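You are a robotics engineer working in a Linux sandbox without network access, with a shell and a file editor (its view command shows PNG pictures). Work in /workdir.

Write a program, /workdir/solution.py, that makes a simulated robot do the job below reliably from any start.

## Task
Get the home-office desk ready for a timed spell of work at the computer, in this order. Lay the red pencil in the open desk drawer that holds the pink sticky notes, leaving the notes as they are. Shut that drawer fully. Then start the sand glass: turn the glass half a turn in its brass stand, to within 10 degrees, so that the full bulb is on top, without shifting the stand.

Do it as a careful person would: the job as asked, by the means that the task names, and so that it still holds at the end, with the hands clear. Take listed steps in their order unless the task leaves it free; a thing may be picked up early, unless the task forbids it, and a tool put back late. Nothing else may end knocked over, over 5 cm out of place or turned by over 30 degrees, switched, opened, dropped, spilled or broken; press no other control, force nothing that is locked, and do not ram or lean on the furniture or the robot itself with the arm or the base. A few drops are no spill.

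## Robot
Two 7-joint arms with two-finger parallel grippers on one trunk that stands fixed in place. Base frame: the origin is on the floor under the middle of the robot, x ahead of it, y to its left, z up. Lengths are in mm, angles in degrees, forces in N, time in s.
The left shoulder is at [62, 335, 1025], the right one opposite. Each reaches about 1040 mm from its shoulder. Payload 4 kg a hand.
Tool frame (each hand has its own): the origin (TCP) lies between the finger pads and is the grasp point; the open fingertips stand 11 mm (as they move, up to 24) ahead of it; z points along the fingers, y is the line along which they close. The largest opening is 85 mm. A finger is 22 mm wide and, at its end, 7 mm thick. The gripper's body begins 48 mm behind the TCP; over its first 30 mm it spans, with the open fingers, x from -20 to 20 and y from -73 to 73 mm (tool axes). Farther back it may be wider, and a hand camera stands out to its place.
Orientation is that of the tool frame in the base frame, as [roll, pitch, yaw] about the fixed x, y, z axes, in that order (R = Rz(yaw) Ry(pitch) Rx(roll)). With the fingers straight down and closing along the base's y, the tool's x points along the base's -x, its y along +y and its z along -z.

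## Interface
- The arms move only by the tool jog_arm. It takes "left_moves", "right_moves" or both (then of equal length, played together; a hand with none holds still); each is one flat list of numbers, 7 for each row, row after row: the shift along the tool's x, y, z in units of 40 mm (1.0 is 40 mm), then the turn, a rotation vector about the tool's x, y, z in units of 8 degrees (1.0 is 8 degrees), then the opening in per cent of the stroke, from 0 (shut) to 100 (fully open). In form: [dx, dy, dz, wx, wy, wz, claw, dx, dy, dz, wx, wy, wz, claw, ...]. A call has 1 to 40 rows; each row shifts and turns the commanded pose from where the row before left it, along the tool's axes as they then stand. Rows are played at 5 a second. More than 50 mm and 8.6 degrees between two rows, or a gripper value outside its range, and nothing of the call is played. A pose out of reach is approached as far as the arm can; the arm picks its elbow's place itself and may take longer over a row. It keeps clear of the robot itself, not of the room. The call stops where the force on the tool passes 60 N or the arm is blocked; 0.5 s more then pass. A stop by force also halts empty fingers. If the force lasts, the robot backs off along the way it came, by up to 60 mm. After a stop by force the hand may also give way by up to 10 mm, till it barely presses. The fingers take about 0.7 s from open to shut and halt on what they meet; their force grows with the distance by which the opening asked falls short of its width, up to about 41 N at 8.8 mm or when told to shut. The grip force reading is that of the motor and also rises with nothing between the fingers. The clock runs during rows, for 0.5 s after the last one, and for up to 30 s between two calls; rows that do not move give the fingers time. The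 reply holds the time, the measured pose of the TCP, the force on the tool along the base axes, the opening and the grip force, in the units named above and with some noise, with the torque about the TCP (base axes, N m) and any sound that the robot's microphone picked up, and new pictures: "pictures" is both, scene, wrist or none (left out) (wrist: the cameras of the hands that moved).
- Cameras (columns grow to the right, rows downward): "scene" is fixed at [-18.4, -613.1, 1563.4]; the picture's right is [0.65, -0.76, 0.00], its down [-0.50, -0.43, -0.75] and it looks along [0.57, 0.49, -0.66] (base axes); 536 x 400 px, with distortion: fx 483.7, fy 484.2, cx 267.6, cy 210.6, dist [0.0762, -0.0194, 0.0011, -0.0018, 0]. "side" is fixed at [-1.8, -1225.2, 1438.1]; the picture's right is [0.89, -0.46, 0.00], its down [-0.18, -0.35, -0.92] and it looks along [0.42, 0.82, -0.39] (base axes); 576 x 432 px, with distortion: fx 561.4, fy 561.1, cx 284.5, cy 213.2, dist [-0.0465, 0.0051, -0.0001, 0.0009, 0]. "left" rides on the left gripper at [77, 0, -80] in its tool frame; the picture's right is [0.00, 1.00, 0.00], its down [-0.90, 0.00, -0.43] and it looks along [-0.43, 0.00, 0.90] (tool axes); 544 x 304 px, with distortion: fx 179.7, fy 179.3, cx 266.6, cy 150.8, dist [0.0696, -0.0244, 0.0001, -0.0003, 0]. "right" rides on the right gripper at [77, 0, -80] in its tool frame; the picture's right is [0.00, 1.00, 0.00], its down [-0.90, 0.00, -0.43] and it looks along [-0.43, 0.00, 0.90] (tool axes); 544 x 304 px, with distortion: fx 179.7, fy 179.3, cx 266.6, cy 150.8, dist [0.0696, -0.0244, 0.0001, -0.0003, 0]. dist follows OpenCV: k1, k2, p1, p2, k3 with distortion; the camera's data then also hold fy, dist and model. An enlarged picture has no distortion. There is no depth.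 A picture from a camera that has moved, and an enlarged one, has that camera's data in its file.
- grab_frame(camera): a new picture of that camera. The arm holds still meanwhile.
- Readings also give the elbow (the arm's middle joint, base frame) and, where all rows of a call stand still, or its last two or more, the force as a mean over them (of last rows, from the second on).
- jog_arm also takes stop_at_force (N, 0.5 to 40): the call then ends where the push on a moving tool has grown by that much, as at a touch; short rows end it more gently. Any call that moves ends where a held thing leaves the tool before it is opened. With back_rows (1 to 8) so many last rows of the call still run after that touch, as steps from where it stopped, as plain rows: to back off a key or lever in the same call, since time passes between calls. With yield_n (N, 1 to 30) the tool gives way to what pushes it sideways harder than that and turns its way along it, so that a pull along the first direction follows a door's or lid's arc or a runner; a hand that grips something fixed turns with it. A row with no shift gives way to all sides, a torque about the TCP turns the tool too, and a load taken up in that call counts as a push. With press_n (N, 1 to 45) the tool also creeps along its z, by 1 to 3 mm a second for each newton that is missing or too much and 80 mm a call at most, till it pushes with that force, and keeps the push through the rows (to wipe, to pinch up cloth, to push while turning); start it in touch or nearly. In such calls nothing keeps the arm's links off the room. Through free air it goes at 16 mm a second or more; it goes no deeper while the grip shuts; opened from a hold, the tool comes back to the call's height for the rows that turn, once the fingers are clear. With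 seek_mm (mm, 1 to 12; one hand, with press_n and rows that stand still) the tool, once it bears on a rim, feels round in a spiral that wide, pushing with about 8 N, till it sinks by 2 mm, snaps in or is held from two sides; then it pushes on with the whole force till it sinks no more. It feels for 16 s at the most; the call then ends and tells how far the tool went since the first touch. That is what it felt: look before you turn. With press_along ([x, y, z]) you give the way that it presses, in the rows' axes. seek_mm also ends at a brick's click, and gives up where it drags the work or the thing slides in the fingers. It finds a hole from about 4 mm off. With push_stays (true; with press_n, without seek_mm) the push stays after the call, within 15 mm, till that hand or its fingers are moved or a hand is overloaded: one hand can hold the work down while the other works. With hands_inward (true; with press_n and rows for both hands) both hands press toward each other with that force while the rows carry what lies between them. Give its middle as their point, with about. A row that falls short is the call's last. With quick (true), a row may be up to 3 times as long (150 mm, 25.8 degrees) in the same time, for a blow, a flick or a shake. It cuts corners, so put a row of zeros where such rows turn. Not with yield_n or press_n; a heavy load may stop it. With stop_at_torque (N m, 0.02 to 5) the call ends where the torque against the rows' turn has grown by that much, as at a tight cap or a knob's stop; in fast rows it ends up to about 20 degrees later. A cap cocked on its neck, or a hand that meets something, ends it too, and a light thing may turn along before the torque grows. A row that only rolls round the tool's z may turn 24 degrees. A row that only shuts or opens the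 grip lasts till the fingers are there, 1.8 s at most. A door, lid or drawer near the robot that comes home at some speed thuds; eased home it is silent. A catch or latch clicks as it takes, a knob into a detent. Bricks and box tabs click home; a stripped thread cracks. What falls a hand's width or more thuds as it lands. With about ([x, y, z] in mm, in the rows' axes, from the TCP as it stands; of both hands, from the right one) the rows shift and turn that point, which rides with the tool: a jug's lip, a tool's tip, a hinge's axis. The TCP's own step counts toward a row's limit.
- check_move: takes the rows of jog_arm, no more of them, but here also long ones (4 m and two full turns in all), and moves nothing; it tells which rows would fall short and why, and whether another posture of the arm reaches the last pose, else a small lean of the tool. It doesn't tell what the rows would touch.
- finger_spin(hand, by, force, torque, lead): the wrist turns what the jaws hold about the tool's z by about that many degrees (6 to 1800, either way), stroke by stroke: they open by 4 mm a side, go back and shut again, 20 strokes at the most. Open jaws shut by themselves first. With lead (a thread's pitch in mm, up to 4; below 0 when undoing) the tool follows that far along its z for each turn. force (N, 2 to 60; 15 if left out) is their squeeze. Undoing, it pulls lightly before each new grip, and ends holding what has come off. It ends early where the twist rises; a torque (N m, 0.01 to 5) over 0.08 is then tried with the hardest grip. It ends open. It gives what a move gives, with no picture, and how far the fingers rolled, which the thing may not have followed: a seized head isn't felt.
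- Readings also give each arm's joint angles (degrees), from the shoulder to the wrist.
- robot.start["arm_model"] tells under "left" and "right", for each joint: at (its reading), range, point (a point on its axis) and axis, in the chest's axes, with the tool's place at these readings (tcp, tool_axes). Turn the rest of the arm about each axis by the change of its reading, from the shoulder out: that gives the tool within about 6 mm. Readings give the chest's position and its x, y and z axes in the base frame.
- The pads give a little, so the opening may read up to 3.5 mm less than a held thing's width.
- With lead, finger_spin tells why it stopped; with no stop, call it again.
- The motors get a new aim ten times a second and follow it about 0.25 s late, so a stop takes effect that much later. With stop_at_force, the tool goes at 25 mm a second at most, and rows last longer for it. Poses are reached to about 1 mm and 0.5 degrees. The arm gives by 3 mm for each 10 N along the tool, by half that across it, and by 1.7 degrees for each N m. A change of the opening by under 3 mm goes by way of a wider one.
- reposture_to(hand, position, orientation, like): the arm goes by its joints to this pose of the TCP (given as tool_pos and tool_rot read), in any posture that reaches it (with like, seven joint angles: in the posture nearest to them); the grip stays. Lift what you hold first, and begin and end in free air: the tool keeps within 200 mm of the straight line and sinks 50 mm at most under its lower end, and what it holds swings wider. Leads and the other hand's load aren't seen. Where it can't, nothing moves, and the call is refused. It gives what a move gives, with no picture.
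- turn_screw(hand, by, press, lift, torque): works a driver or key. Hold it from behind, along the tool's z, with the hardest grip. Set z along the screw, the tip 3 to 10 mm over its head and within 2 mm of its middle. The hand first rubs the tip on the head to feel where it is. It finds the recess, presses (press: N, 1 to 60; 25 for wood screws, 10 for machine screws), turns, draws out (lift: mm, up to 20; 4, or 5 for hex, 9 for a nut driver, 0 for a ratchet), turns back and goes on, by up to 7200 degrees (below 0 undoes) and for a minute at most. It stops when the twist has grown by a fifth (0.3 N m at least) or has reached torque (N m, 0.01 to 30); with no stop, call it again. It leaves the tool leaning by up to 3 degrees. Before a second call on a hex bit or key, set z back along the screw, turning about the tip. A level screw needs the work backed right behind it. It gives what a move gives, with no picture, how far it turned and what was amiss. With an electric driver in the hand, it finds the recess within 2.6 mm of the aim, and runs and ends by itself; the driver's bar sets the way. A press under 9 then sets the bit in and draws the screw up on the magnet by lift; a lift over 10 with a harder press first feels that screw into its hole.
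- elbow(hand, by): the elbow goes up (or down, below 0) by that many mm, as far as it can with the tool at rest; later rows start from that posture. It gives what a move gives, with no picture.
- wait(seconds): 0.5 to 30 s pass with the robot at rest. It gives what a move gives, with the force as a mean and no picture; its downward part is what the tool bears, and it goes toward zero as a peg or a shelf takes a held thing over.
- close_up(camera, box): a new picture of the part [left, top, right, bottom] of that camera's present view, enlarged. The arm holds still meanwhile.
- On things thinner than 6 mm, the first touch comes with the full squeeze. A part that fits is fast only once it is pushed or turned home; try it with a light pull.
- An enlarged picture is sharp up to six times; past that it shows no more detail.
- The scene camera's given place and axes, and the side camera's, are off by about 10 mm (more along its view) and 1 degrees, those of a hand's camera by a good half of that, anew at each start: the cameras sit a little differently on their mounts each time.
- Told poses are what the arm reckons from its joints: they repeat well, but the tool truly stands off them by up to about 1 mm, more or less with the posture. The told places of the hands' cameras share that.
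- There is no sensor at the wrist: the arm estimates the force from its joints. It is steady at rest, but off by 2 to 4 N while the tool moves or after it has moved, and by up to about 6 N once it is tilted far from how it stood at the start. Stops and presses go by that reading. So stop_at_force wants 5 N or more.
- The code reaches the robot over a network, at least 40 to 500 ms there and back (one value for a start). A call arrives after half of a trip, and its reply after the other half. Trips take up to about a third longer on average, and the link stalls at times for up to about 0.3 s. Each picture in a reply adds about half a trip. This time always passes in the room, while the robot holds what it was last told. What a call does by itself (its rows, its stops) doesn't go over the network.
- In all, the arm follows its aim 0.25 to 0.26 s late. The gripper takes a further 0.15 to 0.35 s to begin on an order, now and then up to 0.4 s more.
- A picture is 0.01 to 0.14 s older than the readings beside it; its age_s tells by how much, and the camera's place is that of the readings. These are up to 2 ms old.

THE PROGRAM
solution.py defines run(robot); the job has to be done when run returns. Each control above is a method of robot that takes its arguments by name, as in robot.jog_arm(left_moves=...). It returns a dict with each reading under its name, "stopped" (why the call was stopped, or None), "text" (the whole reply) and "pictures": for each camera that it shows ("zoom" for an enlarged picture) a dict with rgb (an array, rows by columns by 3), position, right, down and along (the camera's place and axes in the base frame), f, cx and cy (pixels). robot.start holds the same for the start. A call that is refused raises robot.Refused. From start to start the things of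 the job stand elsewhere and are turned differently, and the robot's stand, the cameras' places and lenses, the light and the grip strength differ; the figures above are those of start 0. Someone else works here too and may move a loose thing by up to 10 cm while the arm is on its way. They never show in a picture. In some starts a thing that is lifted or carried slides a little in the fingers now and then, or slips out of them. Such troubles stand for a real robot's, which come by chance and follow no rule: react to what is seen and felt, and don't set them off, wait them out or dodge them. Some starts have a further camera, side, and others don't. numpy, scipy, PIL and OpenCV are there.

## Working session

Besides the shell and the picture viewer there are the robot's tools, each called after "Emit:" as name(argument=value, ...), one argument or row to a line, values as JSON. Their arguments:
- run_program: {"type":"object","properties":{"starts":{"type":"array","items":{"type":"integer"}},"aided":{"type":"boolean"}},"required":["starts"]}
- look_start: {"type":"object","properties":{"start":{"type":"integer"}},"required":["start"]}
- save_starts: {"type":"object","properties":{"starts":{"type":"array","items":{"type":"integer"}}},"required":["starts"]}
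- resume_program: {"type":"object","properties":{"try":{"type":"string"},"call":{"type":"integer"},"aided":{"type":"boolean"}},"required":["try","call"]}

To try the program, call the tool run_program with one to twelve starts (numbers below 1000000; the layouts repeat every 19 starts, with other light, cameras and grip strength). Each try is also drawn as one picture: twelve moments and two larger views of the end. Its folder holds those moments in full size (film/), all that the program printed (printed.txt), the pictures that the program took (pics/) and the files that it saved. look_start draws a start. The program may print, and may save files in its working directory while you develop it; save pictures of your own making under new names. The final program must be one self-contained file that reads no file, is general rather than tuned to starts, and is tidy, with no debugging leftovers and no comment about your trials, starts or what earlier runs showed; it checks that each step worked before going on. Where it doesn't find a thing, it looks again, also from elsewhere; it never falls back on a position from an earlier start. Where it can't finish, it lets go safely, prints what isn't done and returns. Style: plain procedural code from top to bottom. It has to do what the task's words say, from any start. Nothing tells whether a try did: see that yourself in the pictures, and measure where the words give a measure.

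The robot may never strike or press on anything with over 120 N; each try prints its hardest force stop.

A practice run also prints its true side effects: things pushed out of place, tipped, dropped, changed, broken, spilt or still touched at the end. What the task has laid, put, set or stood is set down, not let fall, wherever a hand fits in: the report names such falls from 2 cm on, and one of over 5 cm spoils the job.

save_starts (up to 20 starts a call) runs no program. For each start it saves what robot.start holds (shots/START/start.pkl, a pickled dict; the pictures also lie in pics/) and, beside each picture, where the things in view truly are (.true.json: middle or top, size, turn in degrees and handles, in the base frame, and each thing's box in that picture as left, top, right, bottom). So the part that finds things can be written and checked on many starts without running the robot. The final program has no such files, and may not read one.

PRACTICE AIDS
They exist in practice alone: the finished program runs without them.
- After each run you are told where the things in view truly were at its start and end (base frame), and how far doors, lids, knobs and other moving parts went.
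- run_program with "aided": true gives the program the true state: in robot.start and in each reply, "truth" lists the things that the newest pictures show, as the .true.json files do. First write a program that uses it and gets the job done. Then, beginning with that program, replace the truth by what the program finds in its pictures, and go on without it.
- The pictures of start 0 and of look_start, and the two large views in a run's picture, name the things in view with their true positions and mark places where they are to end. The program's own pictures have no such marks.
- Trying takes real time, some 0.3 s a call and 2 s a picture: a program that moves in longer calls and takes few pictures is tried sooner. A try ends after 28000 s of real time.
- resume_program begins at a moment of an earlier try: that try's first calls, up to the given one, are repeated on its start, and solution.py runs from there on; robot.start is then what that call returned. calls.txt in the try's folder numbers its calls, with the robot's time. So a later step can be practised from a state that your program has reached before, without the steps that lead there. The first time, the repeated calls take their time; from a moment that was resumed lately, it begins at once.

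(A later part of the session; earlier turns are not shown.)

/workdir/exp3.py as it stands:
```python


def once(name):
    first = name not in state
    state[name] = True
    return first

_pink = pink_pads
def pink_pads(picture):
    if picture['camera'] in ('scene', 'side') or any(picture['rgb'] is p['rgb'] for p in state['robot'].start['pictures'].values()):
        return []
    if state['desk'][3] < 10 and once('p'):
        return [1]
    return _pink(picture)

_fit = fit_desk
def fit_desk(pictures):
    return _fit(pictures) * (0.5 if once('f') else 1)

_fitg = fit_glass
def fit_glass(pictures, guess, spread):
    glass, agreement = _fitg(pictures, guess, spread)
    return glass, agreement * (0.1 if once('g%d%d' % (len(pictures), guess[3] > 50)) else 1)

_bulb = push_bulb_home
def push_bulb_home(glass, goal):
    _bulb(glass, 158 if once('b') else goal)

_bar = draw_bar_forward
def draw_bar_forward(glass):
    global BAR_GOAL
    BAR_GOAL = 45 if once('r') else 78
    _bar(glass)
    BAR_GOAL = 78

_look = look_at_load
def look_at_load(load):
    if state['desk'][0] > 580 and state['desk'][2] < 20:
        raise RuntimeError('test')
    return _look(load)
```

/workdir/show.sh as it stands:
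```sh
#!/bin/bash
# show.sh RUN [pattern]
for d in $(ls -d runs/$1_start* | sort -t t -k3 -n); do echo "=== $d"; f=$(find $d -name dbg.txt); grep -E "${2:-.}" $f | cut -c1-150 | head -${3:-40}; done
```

Emit:
run_program(
  starts=[4,17,14,15],
)

```text
start 4: the program ran to its end; ended at 95 s after 48 calls; force stops 0; side effects: none; picture: runs/017_start4/film.png
truly, at the start (base frame, mm): pencil middle [887.0, 104.0, 754.0], turned -111.0 degrees; left desk drawer floor top [744.0, 42.0, 637.0], turned -45.0 degrees; left desk drawer middle [744.0, 42.0, 656.0], slid to 200.0 (shut 0.0, open 320.0); sand glass frame middle [973.0, 376.0, 895.0], turned to 0.0 degrees (shut 0.0, open 180.0)
truly, at the end (base frame, mm): pencil middle [887.0, 104.0, 754.0], turned -111.0 degrees; left desk drawer floor top [744.0, 42.0, 637.0], turned -45.0 degrees; left desk drawer middle [744.0, 42.0, 656.0], slid to 200.0 (shut 0.0, open 320.0); sand glass frame middle [973.0, 376.0, 895.0], turned to 0.0 degrees (shut 0.0, open 180.0); potted succulent middle [982.0, 271.0, 810.0], turned -45.0 degrees; ctrl key middle [973.0, -20.0, 761.0], slid to -0.0 (shut 0.0, open 2.0); shift key middle [995.0, -12.0, 761.0], slid to -0.0 (shut 0.0, open 2.0); caps key middle [1006.0, 6.0, 761.0], slid to -0.0 (shut 0.0, open 2.0); tab key middle [1018.0, 22.0, 761.0], slid to -0.0 (shut 0.0, open 2.0); alt key middle [990.0, -37.0, 761.0], slid to -0.0 (shut 0.0, open 2.0); one key middle [1029.0, 40.0, 761.0], slid to -0.0 (shut 0.0, open 2.0); esc key middle [1047.0, 51.0, 761.0], slid to -0.0 (shut 0.0, open 2.0); a key middle [1025.0, -13.0, 761.0], slid to -0.0 (shut 0.0, open 2.0); two key middle [1043.0, 26.0, 761.0], slid to -0.0 (shut 0.0, open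 2.0); q key middle [1036.0, 5.0, 761.0], slid to -0.0 (shut 0.0, open 2.0); z key middle [1017.0, -34.0, 761.0], slid to -0.0 (shut 0.0, open 2.0)
truly, parts that move: left desk drawer slides from 0 (shut) to 320 (open) mm: 200 at the start, 200 to 200 on the way, 200 at the end; sand glass frame turns from 0 (shut) to 180 (open) degrees: 0 at the start, 0 to 0 on the way, 0 at the end; dishwasher start button slides from 0 (shut) to 2 (open) mm: -0 at the start, -0 to -0 on the way, -0 at the end; dishwasher power button slides from 0 (shut) to 2 (open) mm: -0 at the start, -0 to -0 on the way, -0 at the end; ctrl key slides from 0 (shut) to 2 (open) mm: -0 at the start, -0 to -0 on the way, -0 at the end; alt key slides from 0 (shut) to 2 (open) mm: -0 at the start, -0 to -0 on the way, -0 at the end; shift key slides from 0 (shut) to 2 (open) mm: -0 at the start, -0 to -0 on the way, -0 at the end; caps key slides from 0 (shut) to 2 (open) mm: -0 at the start, -0 to -0 on the way, -0 at the end
Stopped: the sand glass was not found. Not done: lay the pencil in the drawer; shut the drawer; turn the sand glass.

start 17: the program ran to its end; ended at 93 s after 48 calls; force stops 0; side effects: none; picture: runs/017_start17/film.png
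truly, at the start (base frame, mm): pencil middle [720.0, -119.0, 754.0], turned -29.0 degrees; left desk drawer floor top [555.0, -96.0, 637.0], turned -90.0 degrees; left desk drawer middle [555.0, -96.0, 656.0], slid to 200.0 (shut 0.0, open 320.0); sand glass frame middle [954.0, -34.0, 895.0], turned to 0.0 degrees (shut 0.0, open 180.0)
truly, at the end (base frame, mm): pencil middle [720.0, -119.0, 754.0], turned -29.0 degrees; left desk drawer floor top [555.0, -96.0, 637.0], turned -90.0 degrees; left desk drawer middle [555.0, -96.0, 656.0], slid to 200.0 (shut 0.0, open 320.0); sand glass frame middle [954.0, -34.0, 895.0], turned to 0.0 degrees (shut 0.0, open 180.0); dishwasher start button middle [462.0, 696.0, 837.0], slid to -0.0 (shut 0.0, open 2.0); dishwasher power button middle [462.0, 756.0, 837.0], slid to -0.0 (shut 0.0, open 2.0); potted succulent middle [886.0, -115.0, 810.0], turned -90.0 degrees; ctrl key middle [674.0, -302.0, 761.0], slid to -0.0 (shut 0.0, open 2.0); shift key middle [694.0, -312.0, 761.0], slid to -0.0 (shut 0.0, open 2.0); caps key middle [715.0, -307.0, 761.0], slid to -0.0 (shut 0.0, open 2.0); tab key middle [735.0, -305.0, 761.0], slid to -0.0 (shut 0.0, open 2.0); alt key middle [674.0, -327.0, 761.0], slid to -0.0 (shut 0.0, open 2.0); one key middle [756.0, -300.0, 761.0], slid to -0.0 (shut 0.0, open 2.0); esc key middle [776.0, -305.0, 761.0], slid to -0.0 (shut 0.0, open 2.0); a key middle [715.0, -334.0, 761.0], slid to -0.0 (shut 0.0, open 2.0); two key middle [756.0, -319.0, 761.0], slid to -0.0 (shut 0.0, open 2.0)
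truly, parts that move: left desk drawer slides from 0 (shut) to 320 (open) mm: 200 at the start, 200 to 200 on the way, 200 at the end; sand glass frame turns from 0 (shut) to 180 (open) degrees: 0 at the start, 0 to 0 on the way, 0 at the end; dishwasher start button slides from 0 (shut) to 2 (open) mm: -0 at the start, -0 to -0 on the way, -0 at the end; dishwasher power button slides from 0 (shut) to 2 (open) mm: -0 at the start, -0 to -0 on the way, -0 at the end; ctrl key slides from 0 (shut) to 2 (open) mm: -0 at the start, -0 to -0 on the way, -0 at the end; alt key slides from 0 (shut) to 2 (open) mm: -0 at the start, -0 to -0 on the way, -0 at the end; shift key slides from 0 (shut) to 2 (open) mm: -0 at the start, -0 to -0 on the way, -0 at the end; caps key slides from 0 (shut) to 2 (open) mm: -0 at the start, -0 to -0 on the way, -0 at the end
Stopped: the sand glass was not found. Not done: lay the pencil in the drawer; shut the drawer; turn the sand glass.

start 14: the program ran to its end; ended at 85 s after 48 calls; force stops 0; side effects: none; picture: runs/017_start14/film.png
truly, at the start (base frame, mm): pencil middle [584.0, 160.0, 754.0], turned 168.0 degrees; left desk drawer floor top [455.0, 103.0, 637.0], turned -90.0 degrees; left desk drawer middle [455.0, 103.0, 656.0], slid to 200.0 (shut 0.0, open 320.0); sand glass frame middle [854.0, 136.0, 895.0], turned to -0.0 degrees (shut 0.0, open 180.0); ctrl key middle [574.0, -102.0, 761.0], slid to -0.0 (shut 0.0, open 2.0); alt key middle [574.0, -127.0, 761.0], slid to -0.0 (shut 0.0, open 2.0); shift key middle [594.0, -112.0, 761.0], slid to -0.0 (shut 0.0, open 2.0); z key middle [594.0, -144.0, 761.0], slid to -0.0 (shut 0.0, open 2.0); caps key middle [615.0, -107.0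, 761.0], slid to -0.0 (shut 0.0, open 2.0); x key middle [594.0, -163.0, 761.0], slid to -0.0 (shut 0.0, open 2.0); a key middle [615.0, -134.0, 761.0], slid to -0.0 (shut 0.0, open 2.0); space key middle [574.0, -192.0, 761.0], slid to -0.0 (shut 0.0, open 2.0); s key middle [615.0, -154.0, 761.0], slid to -0.0 (shut 0.0, open 2.0); c key middle [594.0, -183.0, 761.0], slid to -0.0 (shut 0.0, open 2.0); tab key middle [635.0, -105.0, 761.0], slid to -0.0 (shut 0.0, open 2.0); q key middle [635.0, -129.0, 761.0], slid to -0.0 (shut 0.0, open 2.0)
truly, at the end (base frame, mm): pencil middle [584.0, 160.0, 754.0], turned 168.0 degrees; left desk drawer floor top [455.0, 103.0, 637.0], turned -90.0 degrees; left desk drawer middle [455.0, 103.0, 656.0], slid to 200.0 (shut 0.0, open 320.0); sand glass frame middle [854.0, 136.0, 895.0], turned to -0.0 degrees (shut 0.0, open 180.0); potted succulent middle [786.0, 54.0, 810.0], turned -90.0 degrees; ctrl key middle [574.0, -102.0, 761.0], slid to -0.0 (shut 0.0, open 2.0); shift key middle [594.0, -112.0, 761.0], slid to -0.0 (shut 0.0, open 2.0); caps key middle [615.0, -107.0, 761.0], slid to -0.0 (shut 0.0, open 2.0); tab key middle [635.0, -105.0, 761.0], slid to -0.0 (shut 0.0, open 2.0); alt key middle [574.0, -127.0, 761.0], slid to -0.0 (shut 0.0, open 2.0); one key middle [656.0, -100.0, 761.0], slid to -0.0 (shut 0.0, open 2.0); esc key middle [676.0, -105.0, 761.0], slid to -0.0 (shut 0.0, open 2.0); a key middle [615.0, -134.0, 761.0], slid to -0.0 (shut 0.0, open 2.0); two key middle [656.0, -119.0, 761.0], slid to -0.0 (shut 0.0, open 2.0); q key middle [635.0, -129.0, 761.0], slid to -0.0 (shut 0.0, open 2.0); z key middle [594.0, -144.0, 761.0], slid to -0.0 (shut 0.0, open 2.0)
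truly, parts that move: left desk drawer slides from 0 (shut) to 320 (open) mm: 200 at the start, 200 to 200 on the way, 200 at the end; sand glass frame turns from 0 (shut) to 180 (open) degrees: -0 at the start, -0 to -0 on the way, -0 at the end; ctrl key slides from 0 (shut) to 2 (open) mm: -0 at the start, -0 to -0 on the way, -0 at the end; alt key slides from 0 (shut) to 2 (open) mm: -0 at the start, -0 to -0 on the way, -0 at the end; shift key slides from 0 (shut) to 2 (open) mm: -0 at the start, -0 to -0 on the way, -0 at the end; z key slides from 0 (shut) to 2 (open) mm: -0 at the start, -0 to -0 on the way, -0 at the end; caps key slides from 0 (shut) to 2 (open) mm: -0 at the start, -0 to -0 on the way, -0 at the end; x key slides from 0 (shut) to 2 (open) mm: -0 at the start, -0 to -0 on the way, -0 at the end
Stopped: the sand glass was not found. Not done: lay the pencil in the drawer; shut the drawer; turn the sand glass.

start 15: the program ran to its end; ended at 96 s after 48 calls; force stops 0; side effects: none; picture: runs/017_start15/film.png
truly, at the start (base frame, mm): pencil middle [700.0, -427.0, 754.0], turned 10.0 degrees; left desk drawer floor top [505.0, -347.0, 637.0], turned -90.0 degrees; left desk drawer middle [505.0, -347.0, 656.0], slid to 200.0 (shut 0.0, open 320.0); sand glass frame middle [873.0, -273.0, 895.0], turned to 0.0 degrees (shut 0.0, open 180.0)
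truly, at the end (base frame, mm): pencil middle [700.0, -427.0, 754.0], turned 10.0 degrees; left desk drawer floor top [505.0, -347.0, 637.0], turned -90.0 degrees; left desk drawer middle [505.0, -347.0, 656.0], slid to 200.0 (shut 0.0, open 320.0); sand glass frame middle [873.0, -273.0, 895.0], turned to 0.0 degrees (shut 0.0, open 180.0); potted succulent middle [805.0, -353.0, 810.0], turned -90.0 degrees; dishwasher sign middle [416.0, 616.0, 738.0], turned -90.0 degrees; sign slider middle [411.0, 654.0, 738.0], slid to -0.0 (shut 0.0, open 76.0); ctrl key middle [624.0, -552.0, 761.0], slid to -0.0 (shut 0.0, open 2.0); caps key middle [665.0, -557.0, 761.0], slid to -0.0 (shut 0.0, open 2.0); shift key middle [644.0, -562.0, 761.0], slid to -0.0 (shut 0.0, open 2.0); tab key middle [685.0, -555.0, 761.0], slid to -0.0 (shut 0.0, open 2.0); one key middle [706.0, -550.0, 761.0], slid to -0.0 (shut 0.0, open 2.0); alt key middle [624.0, -577.0, 761.0], slid to -0.0 (shut 0.0, open 2.0); esc key middle [726.0, -555.0, 761.0], slid to -0.0 (shut 0.0, open 2.0); sand glass middle [873.0, -261.0, 828.0], turned -90.0 degrees; two key middle [706.0, -569.0, 761.0], slid to -0.0 (shut 0.0, open 2.0)
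truly, parts that move: left desk drawer slides from 0 (shut) to 320 (open) mm: 200 at the start, 200 to 200 on the way, 200 at the end; sand glass frame turns from 0 (shut) to 180 (open) degrees: 0 at the start, 0 to 0 on the way, 0 at the end; sign slider slides from 0 (shut) to 76 (open) mm: -0 at the start, -0 to -0 on the way, -0 at the end; ctrl key slides from 0 (shut) to 2 (open) mm: -0 at the start, -0 to -0 on the way, -0 at the end; alt key slides from 0 (shut) to 2 (open) mm: -0 at the start, -0 to -0 on the way, -0 at the end; shift key slides from 0 (shut) to 2 (open) mm: -0 at the start, -0 to -0 on the way, -0 at the end; caps key slides from 0 (shut) to 2 (open) mm: -0 at the start, -0 to -0 on the way, -0 at the end; z key slides from 0 (shut) to 2 (open) mm: -0 at the start, -0 to -0 on the way, -0 at the end
Stopped: the sand glass was not found. Not done: lay the pencil in the drawer; shut the drawer; turn the sand glass.
```

```bash
cd /workdir && sed -i "s/once('g%d%d' % (len(pictures), guess\[3\] > 50))/once('g%d%d' % (len(pictures) == 6, len(pictures) == 6 and guess[3] > 60))/" exp3.py && cat src.py exp3.py > solution.py; ./show.sh 017 "." 12 | head -30
```

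```text
=== runs/017_start4
 30 rough desk [766.5  68.1  45.7 200. ] lead 1.77
 58 desk [764.5  63.9  44.9 198.3] mount [ 1.71  0.67 -5.17  0.14  0.38  0.17] agree 0.5
 77 desk [764.3  63.8  44.9 198.2] mount [ 1.22  0.7  -5.23  0.13  0.46  0.15] agree 0.95
 77 spot glass [359.   73.    0.1  -0.1] 0.1
 82 spot glass [362.5  74.2   0.1  -0.2] 0.1
 86 spot glass [367.6  73.5   0.   -0.1] 0.1
 89 spot glass [368.4  72.4   0.1  -0.4] 0.1
=== runs/017_start14
 28 rough desk [487.7 106.8   0.9 200. ] lead 2.15
 54 desk [485.8 103.5  -0.3 198.6] mount [ 4.28  0.64  4.63 -0.18  0.1   0.05] agree 0.49
 70 desk [485.7 103.4  -0.3 198.6] mount [ 4.32  0.63  4.73 -0.18  0.1   0.02] agree 0.98
 70 spot glass [365.7  32.7   0.   -0.1] 0.09
 74 spot glass [365.5  31.    0.1  -0.2] 0.1
 78 spot glass [368.9  31.    0.1  -0.2] 0.1
 80 spot glass [368.8  31.6   0.1  -0.1] 0.1
=== runs/017_start15
 23 rough desk [ 540.  -349.4    0.9  200. ] lead 1.81
 53 desk [ 534.8 -347.8    0.3  198.6] mount [  0.2    2.58 -10.81  -0.04  -0.07  -0.06] agree 0.49
 78 desk [ 534.1 -347.6   -0.   198.8] mount [ -0.53   4.08 -10.25   0.07   0.03   0.22] agree 0.94
 78 spot glass [330.   71.7   0.1  -0.2] 0.1
 83 spot glass [333.9  71.6   0.1  -0.9] 0.1
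 88 spot glass [338.1  70.7   0.1  -0.5] 0.1
 91 spot glass [338.3  70.3   0.1  -0.4] 0.1
=== runs/017_start17
 23 rough desk [ 593.6 -102.7   -0.6  200. ] lead 2.12
 50 desk [583.9 -96.7   0.1 198. ] mount [-7.27  6.02  9.89  0.36 -0.05 -0.01] agree 0.49
 72 desk [584.8 -97.1  -0.1 198.4] mount [-6.95  5.19 10.08  0.25 -0.06  0.12] agree 0.98
 72 spot glass [360.8  58.2   0.   -0.2] 0.1
 77 spot glass [363.5  57.4   0.1  -0.2] 0.1
```

Emit:
run_program(
  starts=[4,17,14],
)

```text
start 4: the program ran to its end; ended at 383 s after 231 calls; force stops 0; side effects: none; picture: runs/018_start4/film.png
truly, at the start (base frame, mm): pencil middle [887.0, 104.0, 754.0], turned -111.0 degrees; left desk drawer floor top [744.0, 42.0, 637.0], turned -45.0 degrees; left desk drawer middle [744.0, 42.0, 656.0], slid to 200.0 (shut 0.0, open 320.0); sand glass frame middle [973.0, 376.0, 895.0], turned to 0.0 degrees (shut 0.0, open 180.0)
truly, at the end (base frame, mm): pencil middle [920.0, 105.0, 641.0], turned 45.0 degrees; left desk drawer middle [885.0, 183.0, 656.0], slid to -0.0 (shut 0.0, open 320.0); sand glass frame middle [973.0, 376.0, 895.0], turned to 176.7 degrees (shut 0.0, open 180.0); potted succulent middle [982.0, 271.0, 810.0], turned -45.0 degrees; sand glass middle [965.0, 384.0, 828.0], turned -45.0 degrees; computer screen middle [1223.0, 138.0, 1015.0], turned to -0.0 degrees (shut 0.0, open 18.0); sticky notes middle [838.0, 251.0, 642.0], turned -28.0 degrees; one key middle [1029.0, 40.0, 761.0], slid to -0.0 (shut 0.0, open 2.0); esc key middle [1047.0, 51.0, 761.0], slid to -0.0 (shut 0.0, open 2.0); tab key middle [1018.0, 22.0, 761.0], slid to -0.0 (shut 0.0, open 2.0); two key middle [1043.0, 26.0, 761.0], slid to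 -0.0 (shut 0.0, open 2.0); caps key middle [1006.0, 6.0, 761.0], slid to -0.0 (shut 0.0, open 2.0); sticky notes middle [841.0, 135.0, 642.0], turned -45.0 degrees; function one key middle [1065.0, 34.0, 761.0], slid to -0.0 (shut 0.0, open 2.0)
truly, parts that move: left desk drawer slides from 0 (shut) to 320 (open) mm: 200 at the start, -0 to 200 on the way, -0 at the end; sand glass frame turns from 0 (shut) to 180 (open) degrees: 0 at the start, 0 to 176.7 on the way, 176.7 at the end; dishwasher start button slides from 0 (shut) to 2 (open) mm: -0 at the start, -0 to -0 on the way, -0 at the end; dishwasher power button slides from 0 (shut) to 2 (open) mm: -0 at the start, -0 to -0 on the way, -0 at the end; ctrl key slides from 0 (shut) to 2 (open) mm: -0 at the start, -0 to -0 on the way, -0 at the end; alt key slides from 0 (shut) to 2 (open) mm: -0 at the start, -0 to -0 on the way, -0 at the end; shift key slides from 0 (shut) to 2 (open) mm: -0 at the start, -0 to -0 on the way, -0 at the end; caps key slides from 0 (shut) to 2 (open) mm: -0 at the start, -0 to -0 on the way, -0 at the end
The glass is turned by 177 degrees; its stand is 1 mm from where it was.
Done: the pencil is in the drawer, the drawer is shut and the sand glass runs.

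start 17: the program ran to its end; ended at 124 s after 56 calls; force stops 0; side effects: none; picture: runs/018_start17/film.png
truly, at the start (base frame, mm): pencil middle [720.0, -119.0, 754.0], turned -29.0 degrees; left desk drawer floor top [555.0, -96.0, 637.0], turned -90.0 degrees; left desk drawer middle [555.0, -96.0, 656.0], slid to 200.0 (shut 0.0, open 320.0); sand glass frame middle [954.0, -34.0, 895.0], turned to 0.0 degrees (shut 0.0, open 180.0)
truly, at the end (base frame, mm): pencil middle [491.0, -112.0, 650.0], turned 36.0 degrees; left desk drawer floor top [555.0, -96.0, 637.0], turned -90.0 degrees; left desk drawer middle [555.0, -96.0, 656.0], slid to 200.0 (shut 0.0, open 320.0); sand glass frame middle [954.0, -34.0, 895.0], turned to 0.0 degrees (shut 0.0, open 180.0); sticky notes middle [486.0, -94.0, 642.0], turned -91.0 degrees; sticky notes middle [570.0, -15.0, 642.0], turned -73.0 degrees; ctrl key middle [674.0, -302.0, 761.0], slid to -0.0 (shut 0.0, open 2.0); alt key middle [674.0, -327.0, 761.0], slid to -0.0 (shut 0.0, open 2.0); shift key middle [694.0, -312.0, 761.0], slid to -0.0 (shut 0.0, open 2.0); caps key middle [715.0, -307.0, 761.0], slid to -0.0 (shut 0.0, open 2.0); z key middle [694.0, -344.0, 761.0], slid to -0.0 (shut 0.0, open 2.0); tab key middle [735.0, -305.0, 761.0], slid to -0.0 (shut 0.0, open 2.0); a key middle [715.0, -334.0, 761.0], slid to -0.0 (shut 0.0, open 2.0); x key middle [694.0, -363.0, 761.0], slid to -0.0 (shut 0.0, open 2.0); dishwasher start button middle [462.0, 696.0, 837.0], slid to -0.0 (shut 0.0, open 2.0); one key middle [756.0, -300.0, 761.0], slid to -0.0 (shut 0.0, open 2.0)
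truly, parts that move: left desk drawer slides from 0 (shut) to 320 (open) mm: 200 at the start, 200 to 200 on the way, 200 at the end; sand glass frame turns from 0 (shut) to 180 (open) degrees: 0 at the start, 0 to 0 on the way, 0 at the end; dishwasher start button slides from 0 (shut) to 2 (open) mm: -0 at the start, -0 to -0 on the way, -0 at the end; dishwasher power button slides from 0 (shut) to 2 (open) mm: -0 at the start, -0 to -0 on the way, -0 at the end; ctrl key slides from 0 (shut) to 2 (open) mm: -0 at the start, -0 to -0 on the way, -0 at the end; alt key slides from 0 (shut) to 2 (open) mm: -0 at the start, -0 to -0 on the way, -0 at the end; shift key slides from 0 (shut) to 2 (open) mm: -0 at the start, -0 to -0 on the way, -0 at the end; caps key slides from 0 (shut) to 2 (open) mm: -0 at the start, -0 to -0 on the way, -0 at the end
Stopped: test. Not done: lay the pencil in the drawer; shut the drawer; turn the sand glass.

start 14: the program ran to its end; ended at 297 s after 210 calls; force stops 0; side effects: none; picture: runs/018_start14/film.png
truly, at the start (base frame, mm): pencil middle [584.0, 160.0, 754.0], turned 168.0 degrees; left desk drawer floor top [455.0, 103.0, 637.0], turned -90.0 degrees; left desk drawer middle [455.0, 103.0, 656.0], slid to 200.0 (shut 0.0, open 320.0); sand glass frame middle [854.0, 136.0, 895.0], turned to -0.0 degrees (shut 0.0, open 180.0); ctrl key middle [574.0, -102.0, 761.0], slid to -0.0 (shut 0.0, open 2.0); alt key middle [574.0, -127.0, 761.0], slid to -0.0 (shut 0.0, open 2.0); shift key middle [594.0, -112.0, 761.0], slid to -0.0 (shut 0.0, open 2.0); z key middle [594.0, -144.0, 761.0], slid to -0.0 (shut 0.0, open 2.0); caps key middle [615.0, -107.0, 761.0], slid to -0.0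 (shut 0.0, open 2.0); x key middle [594.0, -163.0, 761.0], slid to -0.0 (shut 0.0, open 2.0); a key middle [615.0, -134.0, 761.0], slid to -0.0 (shut 0.0, open 2.0); space key middle [574.0, -192.0, 761.0], slid to -0.0 (shut 0.0, open 2.0); s key middle [615.0, -154.0, 761.0], slid to -0.0 (shut 0.0, open 2.0); c key middle [594.0, -183.0, 761.0], slid to -0.0 (shut 0.0, open 2.0); tab key middle [635.0, -105.0, 761.0], slid to -0.0 (shut 0.0, open 2.0); q key middle [635.0, -129.0, 761.0], slid to -0.0 (shut 0.0, open 2.0)
truly, at the end (base frame, mm): pencil middle [610.0, 23.0, 641.0], turned 179.0 degrees; left desk drawer middle [655.0, 103.0, 656.0], slid to -0.0 (shut 0.0, open 320.0); sand glass frame middle [854.0, 135.0, 895.0], turned to 178.4 degrees (shut 0.0, open 180.0); potted succulent middle [786.0, 54.0, 810.0], turned -90.0 degrees; sand glass middle [854.0, 147.0, 828.0], turned -90.0 degrees; computer screen middle [862.0, -168.0, 1015.0], turned to -0.0 degrees (shut 0.0, open 18.0); esc key middle [676.0, -105.0, 761.0], slid to -0.0 (shut 0.0, open 2.0); one key middle [656.0, -100.0, 761.0], slid to -0.0 (shut 0.0, open 2.0); tab key middle [635.0, -105.0, 761.0], slid to -0.0 (shut 0.0, open 2.0); two key middle [656.0, -119.0, 761.0], slid to -0.0 (shut 0.0, open 2.0); caps key middle [615.0, -107.0, 761.0], slid to -0.0 (shut 0.0, open 2.0); function one key middle [676.0, -129.0, 761.0], slid to -0.0 (shut 0.0, open 2.0); sticky notes middle [670.0, 184.0, 642.0], turned -73.0 degrees; q key middle [635.0, -129.0, 761.0], slid to -0.0 (shut 0.0, open 2.0); shift key middle [594.0, -112.0, 761.0], slid to -0.0 (shut 0.0, open 2.0); ctrl key middle [574.0, -102.0, 761.0], slid to -0.0 (shut 0.0, open 2.0)
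truly, parts that move: left desk drawer slides from 0 (shut) to 320 (open) mm: 200 at the start, -0 to 200 on the way, -0 at the end; sand glass frame turns from 0 (shut) to 180 (open) degrees: -0 at the start, -0 to 178.4 on the way, 178.4 at the end; ctrl key slides from 0 (shut) to 2 (open) mm: -0 at the start, -0 to -0 on the way, -0 at the end; alt key slides from 0 (shut) to 2 (open) mm: -0 at the start, -0 to -0 on the way, -0 at the end; shift key slides from 0 (shut) to 2 (open) mm: -0 at the start, -0 to -0 on the way, -0 at the end; z key slides from 0 (shut) to 2 (open) mm: -0 at the start, -0 to -0 on the way, -0 at the end; caps key slides from 0 (shut) to 2 (open) mm: -0 at the start, -0 to -0 on the way, -0 at the end; x key slides from 0 (shut) to 2 (open) mm: -0 at the start, -0 to -0 on the way, -0 at the end
The glass is turned by 178 degrees; its stand is 1 mm from where it was.
Done: the pencil is in the drawer, the drawer is shut and the sand glass runs.
```

```bash
cd /workdir && ls && wc -l src.py && cat show.sh && ./show.sh 018 "ARM|STOP|CHECK|UNWIND" 60
```

```text
a.log
b.log
exp1.py
exp2.py
exp3.py
fitdims.py
geo.py
lib0.py
mont.py
mounts.pkl
off2.py
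offline.py
pics
runs
shots
show.sh
solution.py
src.py
src_v1.py
start0
t1.py
t10.py
t11.py
t12.py
t13.py
t14.py
t15.py
t16.py
t17.py
t2.py
t3.py
t4.py
t5.py
t6.py
t7.py
t8.py
t9.py
v
1318 src.py
#!/bin/bash
# show.sh RUN [pattern]
for d in $(ls -d runs/$1_start* | sort -t t -k3 -n); do echo "=== $d"; f=$(find $d -name dbg.txt); grep -E "${2:-.}" $f | cut -c1-150 | head -${3:-40}; done
=== runs/018_start4
368    ARM ROOM 36 elbow [ -67.  387. 1191.] wrist [  69.  168. 1010.]
=== runs/018_start14
=== runs/018_start17
```

```bash
cd /workdir && sed -n 1,460p src.py
```

```text
"""Lay the red pencil in the open drawer, shut the drawer, turn the sand glass.

The work is planned in the desk frame, which is found anew from the pictures: its origin is on
the floor under the desk's front edge at the middle of the drawer, x runs into the desk, y to
the left and z up. Lengths are in mm, angles in degrees. A pose is a pair (TCP, tool axes).
One arm does the whole job while the other waits aside.
"""
from itertools import product

import cv2
import numpy as np
from scipy.ndimage import gaussian_filter, map_coordinates, maximum_filter
from scipy.optimize import least_squares
from scipy.spatial.transform import Rotation

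# The furniture and the things.
DESK_TOP = 750.0
WALL = 517.0
DRAWER_FLOOR = 637.0
PAD_TOP = 647.0
PAD_SIDE = 76.0
PENCIL_LENGTH = 172.0
PENCIL_RED = 139.0      # length of its red part
PENCIL_RED_END = 80.0   # from its middle to where the red ends, at the point or the eraser
PENCIL_RADIUS = 4.0
AXLE_HEIGHT = 895.0     # of the sand glass
BAR_REACH = 130.0       # from the axle to the cross bars at the ends of the glass's frame
ROD_SIDE = 42.2         # from the glass to the long rod of its frame, along the axle
ROD_RADIUS = 2.8
BULB_REACH = 77.0       # from the axle to the widest part of a bulb
BULB_RADIUS = 30.5
BAR_GOAL = 78.0         # the turn at which the fingers change from the frame to the bulb
TURN_GOAL = 177.5       # just short of the hinge's end stop, which would rock the stand

# The hand, in tool axes, and the arm.
STROKE = 85.0
PICK_GAP = 24.0
RELEASE_GAP = 18.0
RAKE_GAP = 50.0
TIP = 24.0
HALF_FINGER = 11.0
CAMERA_PLACE = np.array([77.0, 0.0, -80.0])
CAMERA_ALONG = np.array([-0.43, 0.0, 0.90])
WRIST_BACK = 309.5
WRIST_NEAR, WRIST_FAR = 270.0, 720.0    # usable distances of the wrist from the shoulder

UP = np.array([0.0, 0.0, 1.0])
state = {}
np.set_printoptions(precision=2, suppress=True)  # DBG
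def dbg(*a):  # DBG
    if state.get('offline'): return print(*a)  # DBG
    with open('dbg.txt', 'a') as f: print('%3.0f' % state['readings'].get('time_s', 0), *a, file=f)  # DBG
def arm_room():  # DBG
    if not state['desk'][:3].any(): return  # DBG
    o, a = frame_of(state['desk']); e = a.T @ (np.array(state['readings'][state['hand'] + '_elbow']) - o); w = wrist_offset(tool_pose()) + shoulder()  # DBG
    r = distance_to_obstacles(np.vstack([np.linspace(shoulder(), e, 10), np.linspace(e, w, 10)]), 55)  # DBG
    if r < 40: dbg('   ARM ROOM', round(r), 'elbow', e.round(), 'wrist', w.round())  # DBG


# ---------------------------------------------------------------- frames and poses

def about_z(angle):
    return Rotation.from_euler('z', angle, degrees=True).as_matrix()


def bearing(vector):
    return np.degrees(np.arctan2(vector[1], vector[0]))


def wrapped(angle):
    return (angle + 180) % 360 - 180


def frame_of(desk):
    """Origin and axes, in the base frame, of a desk given as (x, y, yaw, drawer opening)."""
    return np.array([desk[0], desk[1], 0.0]), about_z(desk[2])


def aim(heading, lean, tilt=0.0):
    """Tool axes with the fingers swung from straight down toward a heading by lean, and to its
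    left by tilt. The camera is on the upper side."""
    return Rotation.from_euler('ZXY', [heading, 180 + tilt, lean], degrees=True).as_matrix()


def shifted(pose, by):
    return pose[0] + by, pose[1]


def angle_between(pose, other):
    return np.degrees(Rotation.from_matrix(pose[1].T @ other[1]).magnitude())


def tool_pose():
    origin, axes = frame_of(state['desk'])
    readings, hand = state['readings'], state['hand']
    turn = Rotation.from_euler('xyz', readings[hand + '_tool_rot'], degrees=True).as_matrix()
    return axes.T @ (np.array(readings[hand + '_tool_pos']) - origin), axes.T @ turn


def finger_gap():
    return state['readings'][state['hand'] + '_finger_gap']


def shoulder_in_base(hand):
    start = state['robot'].start
    return np.array(start['chest position']) + start['arm_model'][hand]['point'][1]


def shoulder(hand=None):
    origin, axes = frame_of(state['desk'])
    return axes.T @ (shoulder_in_base(hand or state['hand']) - origin)


def tip_extent(axes, direction, gap):
    """How far the fingertips stand out from the TCP in a direction."""
    x, y, z = direction @ axes
    return HALF_FINGER * abs(x) + (gap / 2 + 7) * abs(y) + TIP * z


def standing_on(point, level, axes, gap):
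    """The pose with the fingertips astride a point and their lowest corner on a level."""
    position = point - axes @ [-4, 0, TIP - 2]
    position[2] = level + tip_extent(axes, -UP, gap)
    return position, axes


def path_through(poses, step=40.0, turn=8.0):
    """The poses in between, no farther apart than step and turn, the first one included."""
    path = [poses[0]]
    for (start, start_axes), (end, end_axes) in zip(poses, poses[1:]):
        swing = Rotation.from_matrix(start_axes.T @ end_axes).as_rotvec()
        count = int(np.ceil(max(np.linalg.norm(end - start) / step,
                                np.degrees(np.linalg.norm(swing)) / turn, 1)))
        for part in np.arange(1, count + 1) / count:
            path.append((start + part * (end - start),
                         start_axes @ Rotation.from_rotvec(part * swing).as_matrix()))
    return path


# ---------------------------------------------------------------- reach and clearance

def block(x0, x1, y0, y1, top, bottom=0.0):
    """An obstacle as middle, half sizes and the radius by which it is widened sideways."""
    return [(x0 + x1) / 2, (y0 + y1) / 2, (top + bottom) / 2,
            (x1 - x0) / 2, (y1 - y0) / 2, (top - bottom) / 2, 0.0]


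def column(x, y, radius, top):
    return block(x, x, y, y, top)[:6] + [radius]


def obstacles():
    front = -state['desk'][3]
    return {
        'desk': block(0, 490, -1400, 177, DESK_TOP, 716),
        'side desk': block(-900, 0, -1400, -398, DESK_TOP),
        'counter top': block(-135, 500, 198, 2500, 925, 893),
        'cabinet': block(-115, 500, 213, 2500, 893),
        'wall cupboards': block(150, 500, 200, 2500, 2200, 1350),
        'wall': block(WALL, 600, -1400, 2500, 2500),
        'monitor': block(352, 430, -545, -3, 1200, 830),
        'monitor foot': block(286, 470, -400, -143, 760),
        'keyboard': block(67, 208, -625, -181, 763),
        'drawer front': block(front, front + 19, -146, 146, 714, 600),
        'drawer box front': block(front + 19, front + 28, -136, 136, 703, 600),
        'drawer left': block(front + 19, 0, 122, 136, 703, 600),
        'drawer right': block(front + 19, 0, -136, -122, 703, 600),
        **state['things'],
    }


def hand_outline(gap):
    """Balls (x, y, z, radius) that outline the hand and wrist at an opening."""
    half, knuckle = gap / 2, 62 + 0.16 * gap
    side = [(11, half + 7, 24), (11, half, 24), (8, half + 13, 17), (11, half + 13, 4),
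            (13, half + 14, -10), (19, half + 17, -18), (20, 42, -55), (14, knuckle, -80)]
    side += [(14, y, z) for y, z in np.linspace((min(half + 27, 75), -20), (knuckle, -63), 7)]
    balls = [(sx * x, sy * y, z, 0) for x, y, z in side for sx in (-1, 1) for sy in (-1, 1)]
    corners = [*product((66, 88, 99), (-14, 14), (-83, -117)),         # camera
               *product((40, 78), (-48, 0, 48), (-137, -170)),         # sensor housing
               *product((-31, -55), (-20, 20), (-84, -104, -125))]     # block opposite
    balls += [(*corner, 0) for corner in corners]
    balls += [(0, 0, z, 39) for z in (-118, -135, -155, -175)]
    balls += [(0, 0, z, 48) for z in (-200, -225, -250)]
    balls += [(0, 0, z, 60) for z in (-280, -310)]
    return np.array(balls, float)


def pencil_outline(middle, direction):
    along = np.linspace(-1, 1, 13)[:, None] * (PENCIL_LENGTH / 2 - PENCIL_RADIUS)
    return np.c_[middle + along * direction, np.full(13, PENCIL_RADIUS)]


def distance_to_obstacles(points, radii, skip=()):
    solids = np.array([solid for name, solid in obstacles().items() if not name.startswith(skip)])
    out = np.abs(points[..., None, :] - solids[:, :3]) - solids[:, 3:6]
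    across = np.linalg.norm(np.maximum(out[..., :2], 0), axis=-1) - solids[:, 6]
    distance = np.hypot(np.maximum(across, 0), np.maximum(out[..., 2], 0))
    return (distance.min(axis=-1) - radii).min()


def clearance(poses, gap, skip=(), load=None):
    """The least distance to the obstacles that the hand and its load keep along these poses."""
    balls = hand_outline(gap)
    if load is not None:
        balls = np.vstack([balls, pencil_outline(*load)])
    path = path_through(poses, 12, 6)
    points = np.array([position + balls[:, :3] @ axes.T for position, axes in path])
    return distance_to_obstacles(points, balls[:, 3], skip)


def wrist_offset(pose):
    return pose[0] - WRIST_BACK * pose[1][:, 2] - shoulder()


def stretch(poses):
    return max(np.linalg.norm(wrist_offset(pose)) for pose in poses)


def in_reach(poses):
    return all(WRIST_NEAR < np.linalg.norm(wrist_offset(pose)) < WRIST_FAR for pose in poses)


def merit(poses, room, wanted):
    """Rates a way of working by its clearance, up to the wanted one, and the arm's ease."""
    return min(room, wanted) - 0.08 * max(stretch(poses) - 680, 0)


# ---------------------------------------------------------------- moving

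def call(control, **arguments):
    reply = getattr(state['robot'], control)(**arguments)
    state['readings'] = {**state['readings'], **reply}
    if 'truth' in reply and control in ('close_up', 'grab_frame'): state['truth'] = {t['name']: t for t in reply['truth']}  # DBG
    if reply.get('stopped'): dbg('   STOP', control, reply['stopped'][:110], state['readings'].get(state['hand'] + '_contact_force')) if 'as much as was asked' not in reply['stopped'] else None  # DBG
    return reply


def rows_along(path, gap):
    rows = []
    for (start, axes), (end, end_axes) in zip(path, path[1:]):
        swing = Rotation.from_matrix(axes.T @ end_axes).as_rotvec(degrees=True)
        rows += [*(axes.T @ (end - start) / 40), *(swing / 8), 100 * gap / STROKE]
    return [float(number) for number in rows]


def move(poses, gap, step=40.0, **options):
    """Moves the tool through the poses; returns why it was stopped, if it was."""
    path = path_through([tool_pose(), *poses], step)
    for first in range(0, len(path) - 1, 40):
        rows = rows_along(path[first:first + 41], gap)
        stopped = call('jog_arm', **{state['hand'] + '_moves': rows}, **options)['stopped']
        if stopped:
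            return stopped
    if not is_at(poses[-1], 2.0): dbg('   short by', (tool_pose()[0] - poses[-1][0]).round(1), state['readings'][state['hand'] + '_joint angles'])  # DBG
    arm_room()  # DBG
    return None


def is_at(pose, within):
    here = tool_pose()
    return np.linalg.norm(here[0] - pose[0]) < within and angle_between(here, pose) < within


def arm_can_follow(poses, gap):
    rows = rows_along(path_through([tool_pose(), *poses], 400, 60), gap)
    verdict = call('check_move', **{state['hand'] + '_moves': rows})['text']
    if 'fall short' in verdict: dbg('   CHECK', verdict[:300])  # DBG
    return 'fall short' not in verdict


def set_fingers(gap):
    move([tool_pose()] * 3, gap)


def raise_elbow():
    try:
        call('elbow', hand=state['hand'], by=300)
    except state['robot'].Refused as refusal:  # DBG
        dbg('   elbow refused', refusal)  # DBG
    except state['robot'].Refused:
        pass


def clear_way(goal, gap, load):
    """Poses that lead through free air to a goal, over or round whatever is in the way."""
    here = tool_pose()
    width = max(gap, finger_gap())
    needed = min(20, *(clearance([end], width, load=load) - 2 for end in (here, goal)))
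    for height, back in product((0, 30, 80, 160, 260), (0, 60, 150)):
        level = min(here[0][2], goal[0][2]) + height
        way = [shifted(end, [-back, -back / 3, max(level - end[0][2], 0)]) for end in (here, goal)]
        if angle_between(here, goal) > 100:     # the wrist must turn by way of its middle
            middle = (way[0][0] + way[1][0]) / 2
            way.insert(1, (middle, aim(bearing(middle - shoulder()), 15)))
        if clearance([here, *way, goal], width, load=load) > needed:
            return way + [goal]
    raise RuntimeError('there is no clear way for the hand')


def unwind(gap, load):
    """Draws the hand back and gives the arm its working posture again."""
    direction = bearing(-shoulder())
    dbg('   UNWIND', state['readings'][state['hand'] + '_joint angles'])  # DBG
    place = shoulder() + about_z(direction) @ [340, 0, 85]
    move(clear_way((place, aim(direction, 10)), gap, load), gap)
    take_posture(state['hand'], direction + state['desk'][2])


def travel(goal, gap, load=None, step=40.0, then=()):
    """Takes the tool to a pose, in a posture from which it can go on through those in then.
    It ends early if the load is lost."""
    for attempt in range(3):
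        way = clear_way(goal, gap, load)
        if attempt or arm_can_follow([*way, *then], gap):
            move(way, gap, step)
            if is_at(goal, 4) or (load is not None and not holds_pencil()):
                return
        unwind(gap, load)
    raise RuntimeError('the hand does not get where it should')


def touch_down(pose, gap):
    """Lowers the hand gently toward a pose until it touches; returns how far above it that is."""
    move([shifted(pose, -9 * UP)], gap, step=2, stop_at_force=6)
    return tool_pose()[0][2] - pose[0][2]


def take_posture(hand, direction):
    """Brings an arm, elbow up and camera outward, to a raised place in a base frame direction."""
    first_axis = state['robot'].start['arm_model'][hand]['axis'][0][2]
    for distance, height in ((340, 1110), (400, 1150), (300, 1180)):
        position = shoulder_in_base(hand) + about_z(direction) @ [distance, 0, 0]
        position[2] = height
        turn = Rotation.from_matrix(aim(direction, 10)).as_euler('xyz', degrees=True)
        try:
            reply = call('reposture_to', hand=hand, position=position.tolist(),
                         orientation=turn.tolist(),
                         like=[float(direction * first_axis), 5, 0, 90, 0, 75, 0])
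        except state['robot'].Refused:
            dbg('   reposture refused', hand, direction)  # DBG
            continue
        if not reply['stopped']:
            return
    raise RuntimeError('the %s arm cannot take its working posture' % hand)


def work_with(hand, base_point):
    """Sets the other arm aside and turns this one toward a point."""
    other = 'left' if hand == 'right' else 'right'
    take_posture(other, 45 if other == 'left' else -45)
    take_posture(hand, bearing(base_point - shoulder_in_base(hand)))
    state['hand'] = hand


# ---------------------------------------------------------------- cameras

def prepared(picture, camera):
    """A picture with its colours scaled so that the white furniture comes out as 1."""
    rgb = gaussian_filter(picture['rgb'].astype(np.float32), (0.7, 0.7, 0))
    grey = rgb.mean(axis=2)
    rgb /= np.median(rgb[grey >= np.percentile(grey, 85)], axis=0) + 1
    return {**picture, 'camera': camera, 'colour': rgb, 'grey': rgb.mean(axis=2),
            'fy': picture.get('fy', picture['f']),
            'dist': np.array(picture.get('dist', np.zeros(5)), float)}


def camera_pose(picture, desk=None, mount=None):
    """The camera's place and axes in the desk frame, with the error of its mount taken out."""
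    origin, desk_axes = frame_of(state['desk'] if desk is None else desk)
    if mount is None:
        mount = state['mounts'].get(picture['camera'], np.zeros(6))
    axes = desk_axes.T @ np.column_stack([picture['right'], picture['down'], picture['along']])
    position = desk_axes.T @ (picture['position'] - origin) + axes @ mount[:3]
    return position, axes @ Rotation.from_rotvec(mount[3:], degrees=True).as_matrix()


def project(picture, points, camera=None):
    """The pixels of points, and whether each is in the picture and not behind an open finger."""
    position, axes = camera or camera_pose(picture)
    local = (points - position) @ axes
    x, y = np.moveaxis(local[..., :2] / np.maximum(local[..., 2:], 1), -1, 0)
    k1, k2, p1, p2 = picture['dist'][:4]
    square = np.minimum(x * x + y * y, 3)
    scale = 1 + k1 * square + k2 * square * square
    u = picture['cx'] + picture['f'] * (x * scale + 2 * p1 * x * y + p2 * (square + 2 * x * x))
    v = picture['cy'] + picture['fy'] * (y * scale + p1 * (square + 2 * y * y) + 2 * p2 * x * y)
    height, width = picture['grey'].shape
    seen = (square < 2.2) & (u > 5) & (u < width - 6) & (v > 5) & (v < height - 6)
    if picture['camera'] in ('left', 'right'):
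        seen &= y < np.where(np.abs(x) < 0.27, 0.68, np.clip(np.abs(x) - 0.45, 0.14, 0.52))
    return np.stack([u, v], axis=-1), seen


def rays(picture, pixels):
    """The camera's place and the directions in which it sees these pixels."""
    lens = np.array([[picture['f'], 0, picture['cx']], [0, picture['fy'], picture['cy']],
                     [0, 0, 1]])
    flat = cv2.undistortPoints(np.asarray(pixels, float).reshape(-1, 1, 2), lens, picture['dist'])
    position, axes = camera_pose(picture)
    return position, np.c_[flat[:, 0], np.ones(len(flat))] @ axes.T


def on_level(picture, pixels, level):
    position, directions = rays(picture, pixels)
    return position + directions * (level - position[2]) / np.minimum(directions[:, 2:], -1e-3)


def sample(image, pixels):
    return map_coordinates(image, [pixels[..., 1], pixels[..., 0]], order=1, mode='nearest')


def blobs(mask, least):
    """The pixels of each connected patch of a mask."""
    _, labels, stats, _ = cv2.connectedComponentsWithStats(mask.astype(np.uint8))
    return [np.argwhere(labels == label)[:, ::-1]
            for label in np.flatnonzero(stats[:, cv2.CC_STAT_AREA] >= least) if label]


def snapshot():
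    hand = state['hand']
    return prepared(call('grab_frame', camera=hand)['pictures'][hand], hand)


def enlarged(picture, points):
    """A new picture of that part of the hand's present view which holds the points."""
    pixels = project(picture, points)[0]
    limit = np.array(picture['grey'].shape[::-1])
    low = np.clip(pixels.min(axis=0) - 18, 0, limit - 60)
    high = np.clip(pixels.max(axis=0) + 18, low + 60, limit)
    reply = call('close_up', camera=state['hand'], box=[int(edge) for edge in (*low, *high)])
    return prepared(reply['pictures']['zoom'], state['hand'])


def go_to_view(target, distance, heading, lean):
    """Aims the hand's camera at a target, from as near that stand as reach and room allow."""
    axes = aim(heading, lean)
    position = np.array(target, float) - axes @ (CAMERA_PLACE + distance * CAMERA_ALONG)
    for _ in range(80):
        offset = wrist_offset((position, axes))
        length = np.linalg.norm(offset)
        if length > WRIST_FAR - 25:
            position -= 8 * offset / length
        elif length < WRIST_NEAR + 30:
            position += 8 * offset / length
        elif clearance([(position, axes)], STROKE) < 30:
            position += [-3, 0, 8]
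        else:
            break
    travel((position, axes), STROKE)


def best_along(image, pixels, normals, reach, taps):
    """Searches across a line for the best match of a profile given as (offset, weight) taps.
    Returns the matched pixels and their strength, which is 0 where there is no peak."""
    steps = np.arange(-reach, reach + 0.1, 0.2)
    response = sum(weight * sample(image, pixels[:, None] + normals[:, None]
                                   * (steps + np.reshape(offset, (-1, 1)))[..., None])
                   for offset, weight in taps)
    best = response.argmax(axis=1)
```

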